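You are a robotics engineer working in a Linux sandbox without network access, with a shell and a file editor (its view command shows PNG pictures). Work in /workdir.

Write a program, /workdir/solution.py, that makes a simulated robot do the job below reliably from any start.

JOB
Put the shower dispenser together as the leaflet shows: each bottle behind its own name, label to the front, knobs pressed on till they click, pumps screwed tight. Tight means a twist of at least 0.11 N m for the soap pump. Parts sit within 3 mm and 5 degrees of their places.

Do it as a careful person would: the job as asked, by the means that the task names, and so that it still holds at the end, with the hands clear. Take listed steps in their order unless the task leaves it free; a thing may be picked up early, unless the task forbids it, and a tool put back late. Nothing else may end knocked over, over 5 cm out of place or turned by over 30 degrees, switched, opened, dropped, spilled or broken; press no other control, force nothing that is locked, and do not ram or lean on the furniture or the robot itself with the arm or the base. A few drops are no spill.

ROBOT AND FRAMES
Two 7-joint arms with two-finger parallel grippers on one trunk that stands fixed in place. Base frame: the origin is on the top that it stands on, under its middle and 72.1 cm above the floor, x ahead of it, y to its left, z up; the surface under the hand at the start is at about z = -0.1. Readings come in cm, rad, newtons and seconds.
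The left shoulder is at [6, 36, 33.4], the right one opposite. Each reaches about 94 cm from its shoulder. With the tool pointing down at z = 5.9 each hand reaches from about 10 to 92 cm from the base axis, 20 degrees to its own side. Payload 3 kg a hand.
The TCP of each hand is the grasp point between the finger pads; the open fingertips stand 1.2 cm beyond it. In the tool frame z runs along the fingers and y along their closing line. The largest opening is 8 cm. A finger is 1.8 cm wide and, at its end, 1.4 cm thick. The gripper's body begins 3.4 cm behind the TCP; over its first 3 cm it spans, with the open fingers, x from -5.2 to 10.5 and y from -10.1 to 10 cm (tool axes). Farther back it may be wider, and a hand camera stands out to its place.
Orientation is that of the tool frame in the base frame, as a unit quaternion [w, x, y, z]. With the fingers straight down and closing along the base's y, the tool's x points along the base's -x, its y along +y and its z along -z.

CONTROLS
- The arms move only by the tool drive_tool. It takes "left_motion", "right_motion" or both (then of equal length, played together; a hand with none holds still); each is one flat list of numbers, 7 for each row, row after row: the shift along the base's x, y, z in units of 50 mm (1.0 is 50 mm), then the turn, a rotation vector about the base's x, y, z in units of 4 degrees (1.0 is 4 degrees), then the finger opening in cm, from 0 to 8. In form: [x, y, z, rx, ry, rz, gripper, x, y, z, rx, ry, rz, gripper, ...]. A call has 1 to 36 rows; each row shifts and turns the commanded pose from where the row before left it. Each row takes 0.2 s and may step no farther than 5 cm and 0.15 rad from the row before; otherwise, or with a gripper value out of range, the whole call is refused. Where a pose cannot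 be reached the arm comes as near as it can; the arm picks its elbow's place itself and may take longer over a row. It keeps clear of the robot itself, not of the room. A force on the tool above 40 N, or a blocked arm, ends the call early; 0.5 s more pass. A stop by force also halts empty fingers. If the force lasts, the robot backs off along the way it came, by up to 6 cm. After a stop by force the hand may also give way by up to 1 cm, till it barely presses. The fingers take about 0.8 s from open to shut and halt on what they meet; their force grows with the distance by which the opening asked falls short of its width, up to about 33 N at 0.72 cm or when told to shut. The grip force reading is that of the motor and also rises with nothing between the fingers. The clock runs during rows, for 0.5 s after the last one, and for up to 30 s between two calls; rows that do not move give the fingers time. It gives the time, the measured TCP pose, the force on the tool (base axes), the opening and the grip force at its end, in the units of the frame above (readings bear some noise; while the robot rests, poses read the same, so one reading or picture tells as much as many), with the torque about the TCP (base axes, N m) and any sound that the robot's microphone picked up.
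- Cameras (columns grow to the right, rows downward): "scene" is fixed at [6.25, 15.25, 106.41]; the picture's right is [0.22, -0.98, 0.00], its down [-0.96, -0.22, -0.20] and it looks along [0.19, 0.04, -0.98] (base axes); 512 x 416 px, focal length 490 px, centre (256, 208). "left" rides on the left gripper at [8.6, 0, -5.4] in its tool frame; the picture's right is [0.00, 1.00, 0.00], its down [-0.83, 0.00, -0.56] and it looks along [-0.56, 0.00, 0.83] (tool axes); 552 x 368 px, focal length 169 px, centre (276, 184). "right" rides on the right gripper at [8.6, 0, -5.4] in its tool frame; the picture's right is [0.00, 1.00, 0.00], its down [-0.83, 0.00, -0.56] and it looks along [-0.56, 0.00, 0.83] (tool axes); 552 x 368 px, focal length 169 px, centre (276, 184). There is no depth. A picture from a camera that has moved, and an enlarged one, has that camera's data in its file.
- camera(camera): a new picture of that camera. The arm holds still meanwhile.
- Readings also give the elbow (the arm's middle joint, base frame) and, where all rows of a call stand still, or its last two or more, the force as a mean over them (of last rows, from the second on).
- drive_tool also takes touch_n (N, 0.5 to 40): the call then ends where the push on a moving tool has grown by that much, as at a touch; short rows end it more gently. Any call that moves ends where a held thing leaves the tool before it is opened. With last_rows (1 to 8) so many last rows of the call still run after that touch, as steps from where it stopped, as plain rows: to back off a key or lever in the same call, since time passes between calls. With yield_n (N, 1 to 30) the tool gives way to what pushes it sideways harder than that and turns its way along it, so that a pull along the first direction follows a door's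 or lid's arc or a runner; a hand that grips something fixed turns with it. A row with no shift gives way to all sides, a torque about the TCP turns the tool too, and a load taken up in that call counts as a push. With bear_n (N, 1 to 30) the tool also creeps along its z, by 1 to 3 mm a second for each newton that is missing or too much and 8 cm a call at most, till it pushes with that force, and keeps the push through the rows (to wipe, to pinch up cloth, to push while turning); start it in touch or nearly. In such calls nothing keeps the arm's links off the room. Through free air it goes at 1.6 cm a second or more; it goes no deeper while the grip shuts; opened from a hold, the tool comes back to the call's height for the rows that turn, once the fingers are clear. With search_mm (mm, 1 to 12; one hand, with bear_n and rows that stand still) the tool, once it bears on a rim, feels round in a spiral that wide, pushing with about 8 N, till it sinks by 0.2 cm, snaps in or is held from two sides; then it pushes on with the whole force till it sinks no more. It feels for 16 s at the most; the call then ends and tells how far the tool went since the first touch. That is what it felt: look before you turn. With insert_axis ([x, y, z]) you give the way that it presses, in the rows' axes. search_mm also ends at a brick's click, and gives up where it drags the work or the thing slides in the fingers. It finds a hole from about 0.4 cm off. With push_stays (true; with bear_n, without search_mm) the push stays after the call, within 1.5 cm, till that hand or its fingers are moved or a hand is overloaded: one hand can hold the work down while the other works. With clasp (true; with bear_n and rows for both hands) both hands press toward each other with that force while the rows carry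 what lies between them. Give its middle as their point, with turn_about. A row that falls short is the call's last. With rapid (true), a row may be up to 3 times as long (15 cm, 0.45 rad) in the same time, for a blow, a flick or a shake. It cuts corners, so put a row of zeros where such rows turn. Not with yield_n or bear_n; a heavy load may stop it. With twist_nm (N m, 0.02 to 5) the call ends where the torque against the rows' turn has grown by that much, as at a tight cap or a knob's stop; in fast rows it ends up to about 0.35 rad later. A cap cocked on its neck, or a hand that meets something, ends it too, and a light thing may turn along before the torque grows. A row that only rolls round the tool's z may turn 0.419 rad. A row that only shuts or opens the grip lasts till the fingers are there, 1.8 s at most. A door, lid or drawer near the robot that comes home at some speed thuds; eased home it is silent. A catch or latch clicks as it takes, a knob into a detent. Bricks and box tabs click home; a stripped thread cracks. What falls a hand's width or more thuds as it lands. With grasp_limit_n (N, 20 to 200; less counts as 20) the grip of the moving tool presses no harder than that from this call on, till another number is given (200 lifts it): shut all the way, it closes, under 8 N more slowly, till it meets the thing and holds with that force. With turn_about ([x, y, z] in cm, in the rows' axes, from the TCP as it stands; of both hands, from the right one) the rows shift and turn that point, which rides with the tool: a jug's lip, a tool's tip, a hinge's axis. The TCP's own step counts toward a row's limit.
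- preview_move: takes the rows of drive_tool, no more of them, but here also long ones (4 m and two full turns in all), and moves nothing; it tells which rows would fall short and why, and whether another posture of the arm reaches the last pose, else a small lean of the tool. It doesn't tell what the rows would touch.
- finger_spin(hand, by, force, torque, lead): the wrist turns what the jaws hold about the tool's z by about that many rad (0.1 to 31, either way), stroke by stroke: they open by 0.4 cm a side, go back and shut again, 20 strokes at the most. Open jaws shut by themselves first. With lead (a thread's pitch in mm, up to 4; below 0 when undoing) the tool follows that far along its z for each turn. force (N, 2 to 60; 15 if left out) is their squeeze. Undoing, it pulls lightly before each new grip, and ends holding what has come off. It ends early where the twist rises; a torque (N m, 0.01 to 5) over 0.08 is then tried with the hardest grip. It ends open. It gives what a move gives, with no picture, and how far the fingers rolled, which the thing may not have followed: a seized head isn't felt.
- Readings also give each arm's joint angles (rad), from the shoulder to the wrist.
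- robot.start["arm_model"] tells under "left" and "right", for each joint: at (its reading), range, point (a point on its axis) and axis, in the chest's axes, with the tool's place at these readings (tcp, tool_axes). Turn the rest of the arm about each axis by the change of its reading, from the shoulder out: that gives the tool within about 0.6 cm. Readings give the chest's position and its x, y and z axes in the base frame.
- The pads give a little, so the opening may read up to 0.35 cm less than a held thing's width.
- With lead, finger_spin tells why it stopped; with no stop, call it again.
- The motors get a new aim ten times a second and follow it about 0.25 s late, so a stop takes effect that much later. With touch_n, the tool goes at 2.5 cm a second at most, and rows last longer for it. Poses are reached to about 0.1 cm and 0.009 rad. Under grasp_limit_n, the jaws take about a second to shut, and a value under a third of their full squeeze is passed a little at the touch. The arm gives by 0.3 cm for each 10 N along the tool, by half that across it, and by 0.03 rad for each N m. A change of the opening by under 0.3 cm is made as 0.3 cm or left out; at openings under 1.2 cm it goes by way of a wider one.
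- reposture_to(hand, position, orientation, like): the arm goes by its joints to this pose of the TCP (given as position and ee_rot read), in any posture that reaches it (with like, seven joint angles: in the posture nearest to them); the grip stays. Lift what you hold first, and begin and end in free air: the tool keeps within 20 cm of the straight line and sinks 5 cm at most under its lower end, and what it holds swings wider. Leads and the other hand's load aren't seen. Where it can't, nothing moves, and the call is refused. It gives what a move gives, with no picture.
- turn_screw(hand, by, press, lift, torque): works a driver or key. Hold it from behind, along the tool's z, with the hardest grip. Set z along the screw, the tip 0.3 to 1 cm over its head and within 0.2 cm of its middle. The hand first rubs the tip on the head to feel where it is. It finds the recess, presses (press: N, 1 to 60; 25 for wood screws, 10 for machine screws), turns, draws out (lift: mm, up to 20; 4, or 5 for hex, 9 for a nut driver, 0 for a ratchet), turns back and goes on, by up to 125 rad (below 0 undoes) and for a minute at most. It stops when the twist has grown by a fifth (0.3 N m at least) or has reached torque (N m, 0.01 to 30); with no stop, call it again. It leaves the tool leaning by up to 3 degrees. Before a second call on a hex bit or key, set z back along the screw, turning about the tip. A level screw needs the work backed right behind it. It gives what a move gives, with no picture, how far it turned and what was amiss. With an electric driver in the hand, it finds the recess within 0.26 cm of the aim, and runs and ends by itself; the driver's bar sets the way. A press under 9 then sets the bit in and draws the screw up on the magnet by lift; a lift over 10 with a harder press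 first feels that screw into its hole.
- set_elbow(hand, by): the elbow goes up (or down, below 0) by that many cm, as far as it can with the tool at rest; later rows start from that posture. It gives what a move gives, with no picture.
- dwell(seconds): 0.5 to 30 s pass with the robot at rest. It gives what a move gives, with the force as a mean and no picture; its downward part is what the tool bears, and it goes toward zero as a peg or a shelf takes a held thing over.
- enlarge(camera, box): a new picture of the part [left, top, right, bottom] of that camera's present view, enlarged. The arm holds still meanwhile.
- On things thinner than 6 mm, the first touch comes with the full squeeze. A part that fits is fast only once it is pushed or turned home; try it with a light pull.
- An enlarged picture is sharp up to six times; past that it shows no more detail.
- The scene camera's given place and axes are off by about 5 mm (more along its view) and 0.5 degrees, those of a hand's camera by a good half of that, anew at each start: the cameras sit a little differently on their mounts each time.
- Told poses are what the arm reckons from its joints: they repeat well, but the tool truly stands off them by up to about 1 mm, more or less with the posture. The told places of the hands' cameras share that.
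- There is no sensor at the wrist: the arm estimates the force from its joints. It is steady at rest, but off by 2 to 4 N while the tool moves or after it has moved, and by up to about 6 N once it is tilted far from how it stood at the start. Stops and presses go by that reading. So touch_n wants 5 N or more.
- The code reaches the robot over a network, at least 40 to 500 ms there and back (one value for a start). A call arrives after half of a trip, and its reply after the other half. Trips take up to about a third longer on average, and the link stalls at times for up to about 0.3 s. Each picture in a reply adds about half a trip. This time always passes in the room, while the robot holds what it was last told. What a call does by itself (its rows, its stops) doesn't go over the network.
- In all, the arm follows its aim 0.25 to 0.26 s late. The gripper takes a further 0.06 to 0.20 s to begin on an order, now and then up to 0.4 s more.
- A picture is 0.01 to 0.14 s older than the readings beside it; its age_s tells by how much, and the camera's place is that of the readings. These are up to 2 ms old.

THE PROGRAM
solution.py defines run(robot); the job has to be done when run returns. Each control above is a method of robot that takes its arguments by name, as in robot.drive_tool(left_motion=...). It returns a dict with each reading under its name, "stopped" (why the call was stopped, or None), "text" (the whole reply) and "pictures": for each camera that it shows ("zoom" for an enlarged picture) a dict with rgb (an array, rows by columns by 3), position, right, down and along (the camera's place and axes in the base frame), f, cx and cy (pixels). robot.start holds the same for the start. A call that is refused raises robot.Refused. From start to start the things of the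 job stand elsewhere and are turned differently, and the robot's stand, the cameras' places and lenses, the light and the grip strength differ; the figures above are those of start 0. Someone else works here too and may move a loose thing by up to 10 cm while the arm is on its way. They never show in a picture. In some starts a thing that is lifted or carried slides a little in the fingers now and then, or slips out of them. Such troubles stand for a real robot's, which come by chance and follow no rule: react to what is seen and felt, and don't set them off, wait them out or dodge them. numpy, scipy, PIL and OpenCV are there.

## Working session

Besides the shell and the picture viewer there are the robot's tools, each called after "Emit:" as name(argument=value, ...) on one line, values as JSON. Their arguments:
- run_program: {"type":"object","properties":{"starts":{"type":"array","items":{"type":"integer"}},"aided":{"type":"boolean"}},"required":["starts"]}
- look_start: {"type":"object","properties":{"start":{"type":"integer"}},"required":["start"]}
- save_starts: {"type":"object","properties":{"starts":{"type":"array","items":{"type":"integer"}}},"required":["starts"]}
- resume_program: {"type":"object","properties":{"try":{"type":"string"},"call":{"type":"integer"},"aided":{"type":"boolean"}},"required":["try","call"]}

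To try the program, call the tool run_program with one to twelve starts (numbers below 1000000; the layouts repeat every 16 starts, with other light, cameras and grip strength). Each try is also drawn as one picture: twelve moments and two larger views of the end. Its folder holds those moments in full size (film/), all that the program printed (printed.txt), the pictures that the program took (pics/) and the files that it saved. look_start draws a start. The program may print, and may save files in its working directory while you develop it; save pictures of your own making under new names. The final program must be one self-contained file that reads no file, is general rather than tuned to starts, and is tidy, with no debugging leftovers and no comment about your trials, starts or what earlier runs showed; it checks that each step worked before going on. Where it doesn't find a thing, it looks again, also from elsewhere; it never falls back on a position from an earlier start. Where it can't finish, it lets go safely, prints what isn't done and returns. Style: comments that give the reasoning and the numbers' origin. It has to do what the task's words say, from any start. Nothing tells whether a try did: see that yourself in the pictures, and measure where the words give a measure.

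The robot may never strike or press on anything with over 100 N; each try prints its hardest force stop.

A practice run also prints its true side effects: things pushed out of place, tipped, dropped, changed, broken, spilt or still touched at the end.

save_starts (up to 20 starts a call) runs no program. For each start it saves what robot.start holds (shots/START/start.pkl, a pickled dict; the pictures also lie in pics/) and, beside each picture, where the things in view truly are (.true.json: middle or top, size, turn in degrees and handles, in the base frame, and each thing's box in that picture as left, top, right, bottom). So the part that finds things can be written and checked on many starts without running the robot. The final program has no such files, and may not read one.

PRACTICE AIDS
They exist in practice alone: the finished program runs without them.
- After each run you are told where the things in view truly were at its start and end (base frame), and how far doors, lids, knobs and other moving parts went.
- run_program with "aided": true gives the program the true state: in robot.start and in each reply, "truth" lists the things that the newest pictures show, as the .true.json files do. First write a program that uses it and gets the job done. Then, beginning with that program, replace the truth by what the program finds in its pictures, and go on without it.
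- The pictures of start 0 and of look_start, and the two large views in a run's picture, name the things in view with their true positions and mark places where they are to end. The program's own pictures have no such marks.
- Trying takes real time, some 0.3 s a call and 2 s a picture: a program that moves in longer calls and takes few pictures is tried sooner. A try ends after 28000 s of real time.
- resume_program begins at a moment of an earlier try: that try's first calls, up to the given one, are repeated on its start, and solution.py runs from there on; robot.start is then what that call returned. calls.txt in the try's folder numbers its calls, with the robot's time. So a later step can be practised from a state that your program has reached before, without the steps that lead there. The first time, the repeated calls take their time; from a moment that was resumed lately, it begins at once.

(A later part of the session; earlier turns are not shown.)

```bash
cd /workdir && wc -l src/*.py && ls runs | tail -30 && cat dev/build.sh dev/r0.py dev/r3.py
```

```text
   153 src/10_basics.py
    70 src/20_parts.py
   160 src/30_edges.py
    95 src/40_arm.py
   107 src/45_room.py
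   249 src/50_find.py
   161 src/55_kit.py
   450 src/60_body.py
   193 src/70_eyes.py
   339 src/75_survey.py
   258 src/78_handle.py
   204 src/79_fit.py
   109 src/80_job.py
  2548 total
028_start15
028_start16
028_start19
028_start4
028_start5
028_start6
028_start7
028_start9
029_start4
030_start7
031_start1
031_start10
031_start11
031_start14
031_start16
031_start17
031_start19
031_start4
031_start5
031_start6
031_start7
031_start9
032_start0
032_start12
032_start13
032_start2
032_start3
032_start4
032_start8
032_start9
#!/bin/bash
# usage: dev/build.sh [dev run file]   (no argument: the final program, #DEV lines stripped)
cd /workdir
if [ -z "$1" ]; then cat src/*.py | grep -v '#DEV$' > solution.py; else cat src/*.py dev/hook.py "$@" > solution.py; fi
python -m py_compile solution.py && wc -l solution.py
# practice only: lets parts fall on purpose, to exercise the recovery
DROPS={0:.0,1:.0,2:.0,3:.3,4:.5,5:1,6:.7,7:.7,8:.5,9:.5}
def run(robot):
    robot=Proxy(robot);j=Job(robot);b=j.body
    rng=np.random.default_rng(int(robot.start['pictures']['scene']['rgb'].sum())%100000+SEED)
    plan={j.kit.parts[i]:rng.choice(['lift','lift','lift','carry']) for i,p in DROPS.items() if rng.uniform()<p}
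    call=b.call
    def dropping(control,**a):
        h=a.get('hand') or ('left' if 'left_motion' in a else 'right');l=b.load[h]
        if l and l[0] in plan and l[0].seat is None and control in('drive_tool','reposture_to'):
            w=b.opening(h)+1.2;key=h+'_motion';rows=np.reshape(a.get(key,np.zeros(7)),(-1,7))
            if plan[l[0]]=='lift' and rows[:,2].sum()>1 and 'touch_n' not in a:
                rows[rng.integers(len(rows)):,6]=w;robot.drive_tool(**{key:rows.ravel().tolist()})
            elif control=='reposture_to':
                call(control,**a);robot.drive_tool(**{key:[0,0,0,0,0,0,w]*2})
            else: return call(control,**a)
            print('INDUCED',l[0].name,plan.pop(l[0]),'call',robot.n) #DEV
            robot.dwell(seconds=1);control,a='drive_tool',{key:[0.]*7*3}
        return call(control,**a)
    b.call=dropping;j.ATTEMPTS=6
    j.insist("looking round",j.survey.begin,lambda:j.room.bar_rest is not None,4)
    for i,p in enumerate(j.kit.parts):
        checkpoint(j,i)
        try:
            if not j.assemble(p):
                j.leave()
                if i<5: break
                if p.pose is None and p in j.kit.pumps: j.kit.pumps.remove(p)
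        except Exception:
            import traceback;print(traceback.format_exc()) #DEV
            print('CRASH');j.leave()
    j.leave();print('missing',[p.name for p in j.kit.parts if not p.done])
SEED=0
_print=print
def print(*a,**k):
    if 'file' in k: return builtins.print(*a,**k)
    builtins.print(*a,file=_log,flush=True)
    if a[0] in('missing','CRASH'): builtins.print(*a)
```

```bash
cd /workdir && cat src/60_body.py
```

```text
# ---------------------------------------------------------------------------
# Moving
# ---------------------------------------------------------------------------

class Trouble(Exception):
    """A step did not work out. The job then looks again and repeats it."""


class NoWay(Trouble):
    """A move cannot be made; nothing has been touched."""


def other_than(hand):
    return HANDS[hand == "left"]


def between(one, other, share):
    twist = turn_vector(other[:3, :3] @ one[:3, :3].T)
    return frame(one[:3, 3] + share * (other[:3, 3] - one[:3, 3]), turn(share * twist) @ one[:3, :3])


def load_balls(shape, grip):
    """Balls over a held part's surface, in the tool frame."""
    points = np.unique(np.round(shape.points / 1.5), axis=0, return_index=True)[1]
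    return np.c_[apply(grip, shape.points[points]), np.full(len(points), 0.3)]


class Body:
    """The robot, with its latest readings. It knows the room and keeps the arms clear of it."""

    WALL_GAP = 2.5          # the walls are known to about 1.5 cm
    TRAVEL_GAP = 2.5        # between a travelling hand, or its load, and other things
    ARM_GAP = 9.0           # between the two arms: reposture_to wants about 8 cm ...
    NEAR_GAP = 4.5          # ... and drive_tool about 4

    def __init__(self, robot, room):
        self.robot, self.room = robot, room
        self.readings = dict(robot.start)
        self.arms = {hand: Arm(robot.start, hand) for hand in HANDS}
        self.asked = {hand: 8.0 for hand in HANDS}      # the opening that each hand was last told
        self.load = {hand: None for hand in HANDS}      # (thing, its pose in the tool frame)
        self.trail = {hand: [] for hand in HANDS}       # tool poses that lead back to travelling height
        self.fixed = [(STAND, np.eye(4)), (BOOM, BOOM_POSE)] \
            + [(FOOT, shift(*arm.shoulder[:2])) for arm in self.arms.values()]
        self.fixed_blocks = Blocks(self.fixed)
        self.feet = {hand: Blocks([foot]) for hand, foot in zip(HANDS, self.fixed[2:])}
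        self.random = np.random.default_rng(0)
        self.still = True
        self.heard = ""

    def call(self, control, **arguments):
        try:
            reply = getattr(self.robot, control)(**arguments)
        except self.robot.Refused as refusal:
            raise NoWay(f"{control} was refused: {refusal}") from None
        self.readings.update(reply)
        self.still = control == "dwell"
        self.heard += "".join(line for line in reply["text"].splitlines() if line.startswith("heard"))
        for hand, load in self.load.items():
            if load:
                part, grip = load
                part.pose = self.tool(hand) @ grip
                if self.opening(hand) < 0.5 * part.width_at(inverse(grip)):
                    self.load[hand] = None
                    part.lose()
                    raise Trouble(f"the {part.name} slipped out of the fingers")
        return reply

    def settle(self):
        """The arm creeps on by about half a millimetre after a move."""
        if not self.still:
            self.call("dwell", seconds=0.5)

    def joints(self, hand):
        return np.array(self.readings[f"{hand}_joint angles"], float)

    def opening(self, hand):
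        return self.readings[f"{hand}_gripper_width"]

    def force(self, hand):
        return np.array(self.readings[f"{hand}_ft_force"], float)

    def tool(self, hand):
        axes = Rotation.from_quat(np.roll(self.readings[f"{hand}_ee_rot"], -1)).as_matrix()
        return frame(self.readings[f"{hand}_position"], axes)

    def balls(self, hand, joints=None):
        """Arm and hand together, for each posture."""
        joints = self.joints(hand) if joints is None else joints
        arm = self.arms[hand]
        parts = arm.balls(joints), carried(arm.tool_pose(joints), HAND_HULL)
        return np.hstack([part[0] for part in parts]), np.hstack([part[1] for part in parts])

    # -- clearance ----------------------------------------------------------

    def tool_gap(self, poses, balls, blocks, floor=0.0):
        """Gap between balls that ride on the tool and the table or the things on it."""
        centres, radii = carried(poses, balls)
        above = (centres[..., 2] - radii).min(1) - self.room.level - floor
        return np.minimum(np.minimum(above, blocks.gap(centres, radii)), self.fixed_blocks.gap(centres, radii))

    def travel_slack(self, poses, balls, blocks):
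        return self.tool_gap(poses, balls, blocks, self.room.cruise) - self.TRAVEL_GAP

    def arm_slack(self, hand, joints, blocks, travelling):
        """How much more room than needed the arm has from walls, things and the robot's own parts."""
        arm = self.arms[hand]
        centres, radii = self.balls(hand, joints)
        links = np.r_[arm.ball_links, np.full(len(HAND_HULL), 7)]

        def of(first, last):
            chosen = (links >= first) & (links <= last)
            return centres[:, chosen], radii[chosen]

        outer = of(2, 6)
        body = carried(arm.tool_pose(joints), HAND_BALLS)
        foot = self.feet[other_than(hand)]
        shoulder = self.arms[other_than(hand)].shoulder[None, None], np.array([10.0])
        return np.min([self.room.wall_gap(*of(2, 7)) - self.WALL_GAP,
                       (outer[0][..., 2] - outer[1]).min(1) - travelling * self.room.cruise - 2,
                       blocks.gap(*of(2, 5)) - 1.5, blocks.gap(*of(6, 6)) - 0.3,
                       self.fixed_blocks.gap(*outer) - 1.5, self.fixed_blocks.gap(*body) - 1.2,
                       foot.gap(*outer, 13.0) - (self.ARM_GAP if travelling else self.NEAR_GAP),
                       ball_gap(of(2, 7), shoulder) - travelling * self.ARM_GAP,
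                       foot.gap(*body, 8.0) - travelling * self.NEAR_GAP,
                       ball_gap(of(0, 1), of(5, 6)) - 1, ball_gap(of(0, 3), body) - 1.5], 0)

    def travel_balls(self, hand):
        balls = [HAND_BALLS, finger_balls(self.opening(hand))]
        if self.load[hand]:
            balls.append(load_balls(self.load[hand][0].shape, self.load[hand][1]))
        return np.vstack(balls)

    def surroundings(self, *but):
        return self.room.blocks([*but, *(load[0] for load in self.load.values() if load)])

    # -- choosing postures ----------------------------------------------------

    def strain(self, hand, joints, slack):
        return self.arms[hand].awkwardness(joints) + 0.25 * np.maximum(3 - slack, 0) ** 2

    def follow(self, hand, lines, blocks, travelling=True):
        """The best postures along each line of tool poses: (costs, joints). No way costs infinity."""
        arm, lines = self.arms[hand], np.array(lines)
        costs, chosen = np.full(len(lines), np.inf), np.zeros(lines.shape[:2] + (7,))
        if not len(lines):
            return costs, chosen
        if len(lines) > 100:    # in lots, to spare memory
            lots = [self.follow(hand, lines[k:k + 100], blocks, travelling) for k in range(0, len(lines), 100)]
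            return tuple(np.concatenate(column) for column in zip(*lots))
        seeds = [np.vstack([self.joints(hand), arm.seeds(line[0], 0 if travelling else 10, self.random)])
                 for line in lines]
        owner = np.repeat(np.arange(len(lines)), len(seeds[0]))
        path, cost = np.vstack(seeds)[:, None], np.zeros(len(owner))
        for k in range(lines.shape[1]):
            joints, good = arm.solve(lines[owner, k], path[:, -1])
            if k:
                good &= np.abs(joints - path[:, -1])[:, :6].max(1) < 0.7
            if not good.any():
                return costs, chosen
            slack = np.full(len(good), -1.0)
            slack[good] = self.arm_slack(hand, joints[good], blocks, travelling)
            cost = np.maximum(cost, self.strain(hand, joints, slack))
            good = slack > 0
            path, cost, owner = np.hstack([path, joints[:, None]])[good], cost[good], owner[good]
            if not good.any():
                return costs, chosen
        cost += 0.1 * np.abs(path[:, -1] - self.joints(hand)).max(1)
        for k in np.argsort(-cost):
            costs[owner[k]], chosen[owner[k]] = cost[k], path[k, 1:]
        return costs, chosen

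    def dips(self, hand, goals, heights, openings, blocks):
        """Like follow, for going straight up from each tool pose among the things."""
        costs, chosen = np.full(len(goals), np.inf), np.zeros((len(goals), 2, 7))
        poses = np.repeat(goals[:, None], 2 + int(max(heights) / 2), 1)
        poses[..., 2, 3] += np.linspace(0, heights, poses.shape[1]).T

        def gaps(lines, balls):
            return self.tool_gap(lines.reshape(-1, 4, 4), balls, blocks).reshape(len(lines), -1).min(1)

        body, fingers = gaps(poses, HAND_BALLS), np.zeros(len(goals))
        for opening in set(openings):
            fingers[openings == opening] = gaps(poses[openings == opening], finger_balls(opening))
        free = (body > 0.5) & (fingers > 0)
        costs[free], chosen[free] = self.follow(hand, poses[free][:, [0, -1]], blocks, False)
        return costs + np.maximum(1.8 - body, 0), chosen

    def way_out(self, hand, joints, balls, blocks, load, load_blocks):
        """Postures, joined by straight tool moves, from one among the things to one fit for travel; or None."""
        arm, ways, count = self.arms[hand], [(0.0, [joints])], 150
        both = np.vstack([balls, load])

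        def gaps(poses):
            return np.minimum(self.tool_gap(poses, balls, blocks), self.tool_gap(poses, load, load_blocks))

        least = min(0.8, gaps(arm.tool_pose(joints))[0] - 0.1)
        # Straight up if that is roomy; else random legs, each round going on from the best ends so far.
        for tries in (1, count, count, count):
            parents = self.random.integers(len(ways), size=tries)
            now, cost = np.array([ways[k][1][-1] for k in parents]), np.array([ways[k][0] for k in parents])
            starts = arm.tool_pose(now)
            wild = self.random.uniform(0, 1, (tries, 1)) * (np.arange(tries)[:, None] > 0)
            moves, twists = wild * self.random.normal(0, 8, (tries, 3)), wild * self.random.normal(0, 0.3, (tries, 3))
            centres, radii = carried(starts, both)
            short = self.room.level + self.room.cruise + self.TRAVEL_GAP - (centres[..., 2] - radii).min(1)
            moves[:, 2] = (np.maximum(short, 0) + 2.5) * np.where(np.arange(tries) % 3 == 2, 1 - wild[:, 0], 1 + wild[:, 0] / 4)
            cost += 0.03 * np.linalg.norm(moves, axis=1) + 0.5 * np.linalg.norm(twists, axis=1)
            alive = np.arange(tries)
            for share in np.linspace(0.1, 1, 10):
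                poses = starts[alive]
                poses[:, :3, :3] = Rotation.from_rotvec(share * twists[alive]).as_matrix() @ poses[:, :3, :3]
                poses[:, :3, 3] += share * moves[alive]
                moved, good = arm.solve(poses, now[alive], rounds=12)
                slack, gap = self.arm_slack(hand, moved, blocks, False), gaps(poses)
                good &= (np.abs(moved - now[alive]).max(1) < 0.3) & (slack > 0) & (gap > least)
                now[alive] = moved
                cost[alive] += 0.1 * (self.strain(hand, moved, slack) + 2 * np.maximum(2 - gap, 0))
                alive = alive[good]
                if not len(alive):
                    break
            else:
                slack = np.minimum(self.arm_slack(hand, now[alive], blocks, True),
                                   self.travel_slack(arm.tool_pose(now[alive]), both, blocks))
                if slack.max() > 0:
                    k = min(alive[slack > 0], key=lambda k: cost[k] + 0.5 * arm.awkwardness(now[k]))
                    return ways[parents[k]][1] + [now[k]]
                best = alive[np.argsort(cost[alive] - 0.3 * slack)[:8]]
                ways = ways[:1] + [(cost[k], ways[parents[k]][1] + [now[k]]) for k in best]
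        return None

    def free_steps(self, hand, poses, blocks, balls):
        """How many of these tool poses, which lead on from the present one, the arm can pass through."""
        arm, joints = self.arms[hand], [self.joints(hand)]
        for pose in poses:
            reached, good = arm.solve(pose, joints[-1:])
            if not good[0]:
                break
            joints.append(reached[0])
        joints = np.array(joints)
        slacks = np.array([self.arm_slack(hand, joints, blocks, False),
                           self.tool_gap(arm.tool_pose(joints), balls, blocks) - 0.8,
                           ball_gap(self.balls(hand, joints), self.balls(other_than(hand))) - self.NEAR_GAP])
        return int(np.cumprod(np.all(slacks >= np.minimum(slacks[:, :1] - 0.1, 0), 0)).sum()) - 1

    def is_free(self, hand, goal):
        """Whether the tool, with its load, can go straight from here to a pose close by."""
        poses = [between(self.tool(hand), goal, k / 6) for k in range(1, 7)]
        return self.free_steps(hand, poses, self.surroundings(), self.travel_balls(hand)) == len(poses)

    def can_glide(self, hand, poses):
        """Ask the robot itself whether it can go through these poses, since its own limits are what counts."""
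        rows = []
        for here, there in zip([self.tool(hand), *poses], poses):
            leg = np.r_[(there[:3, 3] - here[:3, 3]) / 5, np.degrees(turn_vector(there[:3, :3] @ here[:3, :3].T)) / 4]
            rows += [*(leg / 4).tolist(), self.asked[hand]] * 4
        text = self.robot.preview_move(**{f"{hand}_motion": rows})["text"]
        if "fall short" in text: print('   preview', text[:260]) #DEV
        return "fall short" not in text

    def route(self, hand, goal, past_other=True):
        """Postures from here to the goal, such that even joint moves between them are clear; else None."""
        arm, start = self.arms[hand], self.joints(hand)
        blocks, balls = self.surroundings(), self.travel_balls(hand)
        other = self.balls(other_than(hand))
        ends = arm.tool_pose([start, goal])
        # A load is kept as upright as the arm allows: an open bottle should not lean, and others may shift.
        upright, lean = self.load[hand][1][:3, 2] if self.load[hand] else None, 20

        def slacks(joints):
            poses = arm.tool_pose(joints)
            rows = [self.arm_slack(hand, joints, blocks, True), self.travel_slack(poses, balls, blocks)]
            if past_other:
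                rows += [ball_gap(self.balls(hand, joints), other) - self.ARM_GAP,
                         ball_gap(carried(poses, balls[len(HAND_BALLS):]), other) - self.NEAR_GAP]
            if upright is not None:
                rows.append((lean - np.degrees(np.arccos(np.clip(poses[:, 2, :3] @ upright, -1, 1)))) / 10)
            return np.array(rows)

        least = np.minimum(slacks(np.array([start, goal])).min(1, keepdims=True) - 0.4, 0)

        def clear(one, other):
            steps = np.linspace(one, other, 3 + int(np.abs(other - one).max() / 0.04))
            tips = arm.tool_pose(steps)[:, :3, 3]
            # reposture_to itself allows the tool 20 cm off the straight line and 5 cm under its ends.
            straight = np.linalg.norm(tips - np.linspace(tips[0], tips[-1], len(tips)), axis=1).max() < 15
            return straight and tips[:, 2].min() > min(tips[[0, -1], 2]) - 3 and np.all(slacks(steps) >= least)

        if clear(start, goal):
            return [goal]
        nodes, known = np.array([start, goal]), {(0, 1): False}
        for spread, lean in ((4, 20), (12, 20), (20, 40), (30, 60), (30, 90)):
            shares = np.r_[0, 0, 1, 1, self.random.uniform(0, 1, 40)]
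            poses = [shift(*self.random.normal(0, spread, 2) * (0 < share < 1), self.random.uniform(2, 10 + spread))
                     @ between(*ends, share) for share in shares]
            seeds = start + shares[:, None] * (goal - start)
            for pose, seeded in zip(poses, arm.tool_pose(seeds)):
                # Turn about the vertical the way the joints do, which need not be the short way.
                gap = seeded[:2, :3] @ pose[:2, :3].T
                pose[:3, :3] = turn(UP * np.arctan2(gap[1, 0] - gap[0, 1], np.trace(gap))) @ pose[:3, :3]
            seeds = np.clip(seeds + self.random.normal(0, spread / 50, seeds.shape), arm.low + 0.1, arm.high - 0.1)
            # Out of a tight corner it helps to move some joints before the others.
            mixed = np.where(self.random.uniform(size=(spread - 4, 7)) < 0.5, start, goal)
            swung = [np.r_[one[0], other[1:]] for one, other in ((start, goal), (goal, start)) if spread == 12]
            joints = np.vstack([arm.solve(np.array(poses), seeds, spare=0.1)[0], seeds[:spread - 4], mixed, *swung])
            nodes = np.vstack([nodes, joints[np.all(slacks(joints) > 0.3, 0)]])
            lengths = 1 + np.linalg.norm(nodes[:, None] - nodes, axis=2) + 0.2 * arm.awkwardness(nodes)
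            for _ in range(150):
                for (i, j), good in known.items():
                    if not good:
                        lengths[i, j] = lengths[j, i] = np.inf
                before = dijkstra(lengths, indices=1, return_predecessors=True)[1]
                if before[0] < 0:
                    break
                order = [0]
                while order[-1] != 1:
                    order.append(before[order[-1]])
                legs = [tuple(sorted(leg)) for leg in zip(order, order[1:])]
                for leg in legs:
                    if leg not in known:
                        known[leg] = clear(*nodes[list(leg)])
                if all(known[leg] for leg in legs):
                    return list(nodes[order[1:]])
        return None

    # -- moves ----------------------------------------------------------------

    def swing(self, hand, route, splits=3):
        for joints in route:
            pose = self.arms[hand].tool_pose(joints)[0]
            try:
                reply = self.call("reposture_to", hand=hand, position=pose[:3, 3].tolist(), like=joints.tolist(),
                                  orientation=np.roll(Rotation.from_matrix(pose[:3, :3]).as_quat(), 1).tolist())
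            except NoWay:
                # A long swing that the robot refuses with a load often goes in shorter ones.
                if not splits:
                    raise
                self.swing(hand, [(self.joints(hand) + joints) / 2, joints], splits - 1)
                continue
            if np.abs(self.joints(hand) - joints).max() > 0.3: print('   POSTURE', joints, self.joints(hand)) #DEV
            if reply["stopped"]:
                raise Trouble(reply["stopped"])

    def make_way(self, hand, passing, working):
        """Take the other arm away if it is near postures that this one will travel through or work in."""
        idle = other_than(hand)
        centres, radii = self.balls(hand, np.array([*passing, *working]))
        margins = np.array([self.ARM_GAP] * len(passing) + [self.NEAR_GAP] * len(working))
        swept = centres.reshape(1, -1, 3), (margins[:, None] + radii).ravel()
        now = ball_gap(self.balls(idle), swept)[0]
        if now > 2:
            return
        foot = shift(*self.arms[idle].shoulder[:2])
        spots = [[foot @ spin(z=bearing) @ shift(out, 0, high) @ pointing_down(0)]
                 for bearing in rad(np.arange(-100, 101, 20)) for out in (32, 42, 52) for high in (34, 48)]
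        costs, joints = self.follow(idle, spots, self.surroundings())
        gaps, beside = np.array([[ball_gap(self.balls(idle, posture), other)[0] for other in (swept, self.balls(hand))]
                                 for posture in joints[:, 0]]).T
        costs = np.where((gaps > now + 0.5) & (beside > self.ARM_GAP),
                         costs - 0.3 * np.minimum(gaps, 16) - 2 * np.minimum(gaps, 2), np.inf)
        for k in np.argsort(costs)[:6]:
            route = np.isfinite(costs[k]) and self.route(idle, joints[k, 0])
            if route:
                with contextlib.suppress(NoWay):
                    return self.swing(idle, route)

    def travel(self, hand, goal, then=()):
        """Go through free air to a posture. then: postures that will follow, which need room too."""
        for either in HANDS:
            self.rise(either)
        route = self.route(hand, goal, past_other=False)
        if route:
            legs = zip([self.joints(hand)] + route, route)
            self.make_way(hand, [joints for leg in legs for joints in np.linspace(*leg, 10)], then)
            route = self.route(hand, goal)
        if not route:
            raise NoWay(f"no clear way for the {hand} arm")
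        self.swing(hand, route)

    def descend(self, hand, poses):
        """Go in among the things, slowly enough to stop at a touch, and remember the way back."""
        for pose in poses:
            self.trail[hand].append(self.tool(hand))
            self.glide(hand, pose, touch_n=12.0)
        self.trail[hand].append(self.tool(hand))

    def rise(self, hand):
        """Go back the way the hand came, then straight up until hand and load are fit for travel."""
        trail = self.trail[hand]
        if trail and trail[-1][2, 3] > self.tool(hand)[2, 3] + 0.2:
            # No part weighs near 12 N, so a load that pulls back that hard is caught on something.
            guard = {"touch_n": 12.0} if self.load[hand] else {}
            if self.step(hand, UP * (trail[-1][2, 3] - self.tool(hand)[2, 3]), speed=5.0, **guard)["stopped"] and guard:
                raise Trouble(f"the {self.release(hand).name} is stuck")
        while trail:
            pose = trail.pop()
            if apart(pose, self.tool(hand)) > 0.5 or angle_between(pose, self.tool(hand)) > 0.05:
                self.step_to(hand, pose)
        arm, here, joints = self.arms[hand], self.tool(hand), [self.joints(hand)]
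        poses = np.array([shift(z=up) @ here for up in range(25)])
        slack = self.travel_slack(poses, self.travel_balls(hand), self.surroundings())
        if slack[0] >= -0.5:
            return
        top = 0
        for up in range(1, int(np.argmax(slack >= min(0, slack.max() - 0.1))) + 1):
            joints, good = arm.solve(poses[up], joints, spare=0.01)
            if not good[0]:
                break
            top = up
        if top:
            self.step_to(hand, poses[top])

    def step(self, hand, move=(0, 0, 0), twist=(0, 0, 0), speed=12.0, rate=0.6, wait=0, **options):
        """Shift (cm) and turn (rad) the tool evenly, at speed cm/s or rate rad/s; then wait some rows."""
        count = int(np.ceil(max(np.linalg.norm(move) / speed, np.linalg.norm(twist) / rate, 0.1) / 0.2))
        count = min(count, 36 - wait)
        row = [*np.divide(move, 5 * count), *np.degrees(twist) / (4 * count), self.asked[hand]]
        rows = row * count + [0, 0, 0, 0, 0, 0, self.asked[hand]] * wait
        return self.call("drive_tool", **{f"{hand}_motion": [float(v) for v in rows]}, **options)

    def step_to(self, hand, goal, **options):
        here = self.tool(hand)
        return self.step(hand, goal[:3, 3] - here[:3, 3], turn_vector(goal[:3, :3] @ here[:3, :3].T), **options)

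    def glide(self, hand, goal, **options):
        """A straight move that should meet nothing."""
        reply = self.step_to(hand, goal, **options)
        if reply["stopped"]:
            raise Trouble(reply["stopped"])
        if apart(self.tool(hand), goal) > 1.0:
            raise Trouble(f"the {hand} hand fell short of its goal")

    def glide_exactly(self, hand, goal, within=0.04):
        """One move ends up to a millimetre off; small further ones take up the rest."""
        for _ in range(3):
            self.glide(hand, goal, speed=4.0, wait=2)
            if apart(self.tool(hand), goal) < within and angle_between(self.tool(hand), goal) < within / 8:
                break

    def set_opening(self, hand, width, **options):
        self.asked[hand] = float(np.clip(width, 0, 8))
        return self.step(hand, **options)

    def release(self, hand, spare=1.0):
        """Let go of the load, and return it."""
        (part, grip), self.load[hand] = self.load[hand], None
        self.set_opening(hand, max(part.span_at(inverse(grip)), self.opening(hand)) + spare, wait=3)
        return part
```

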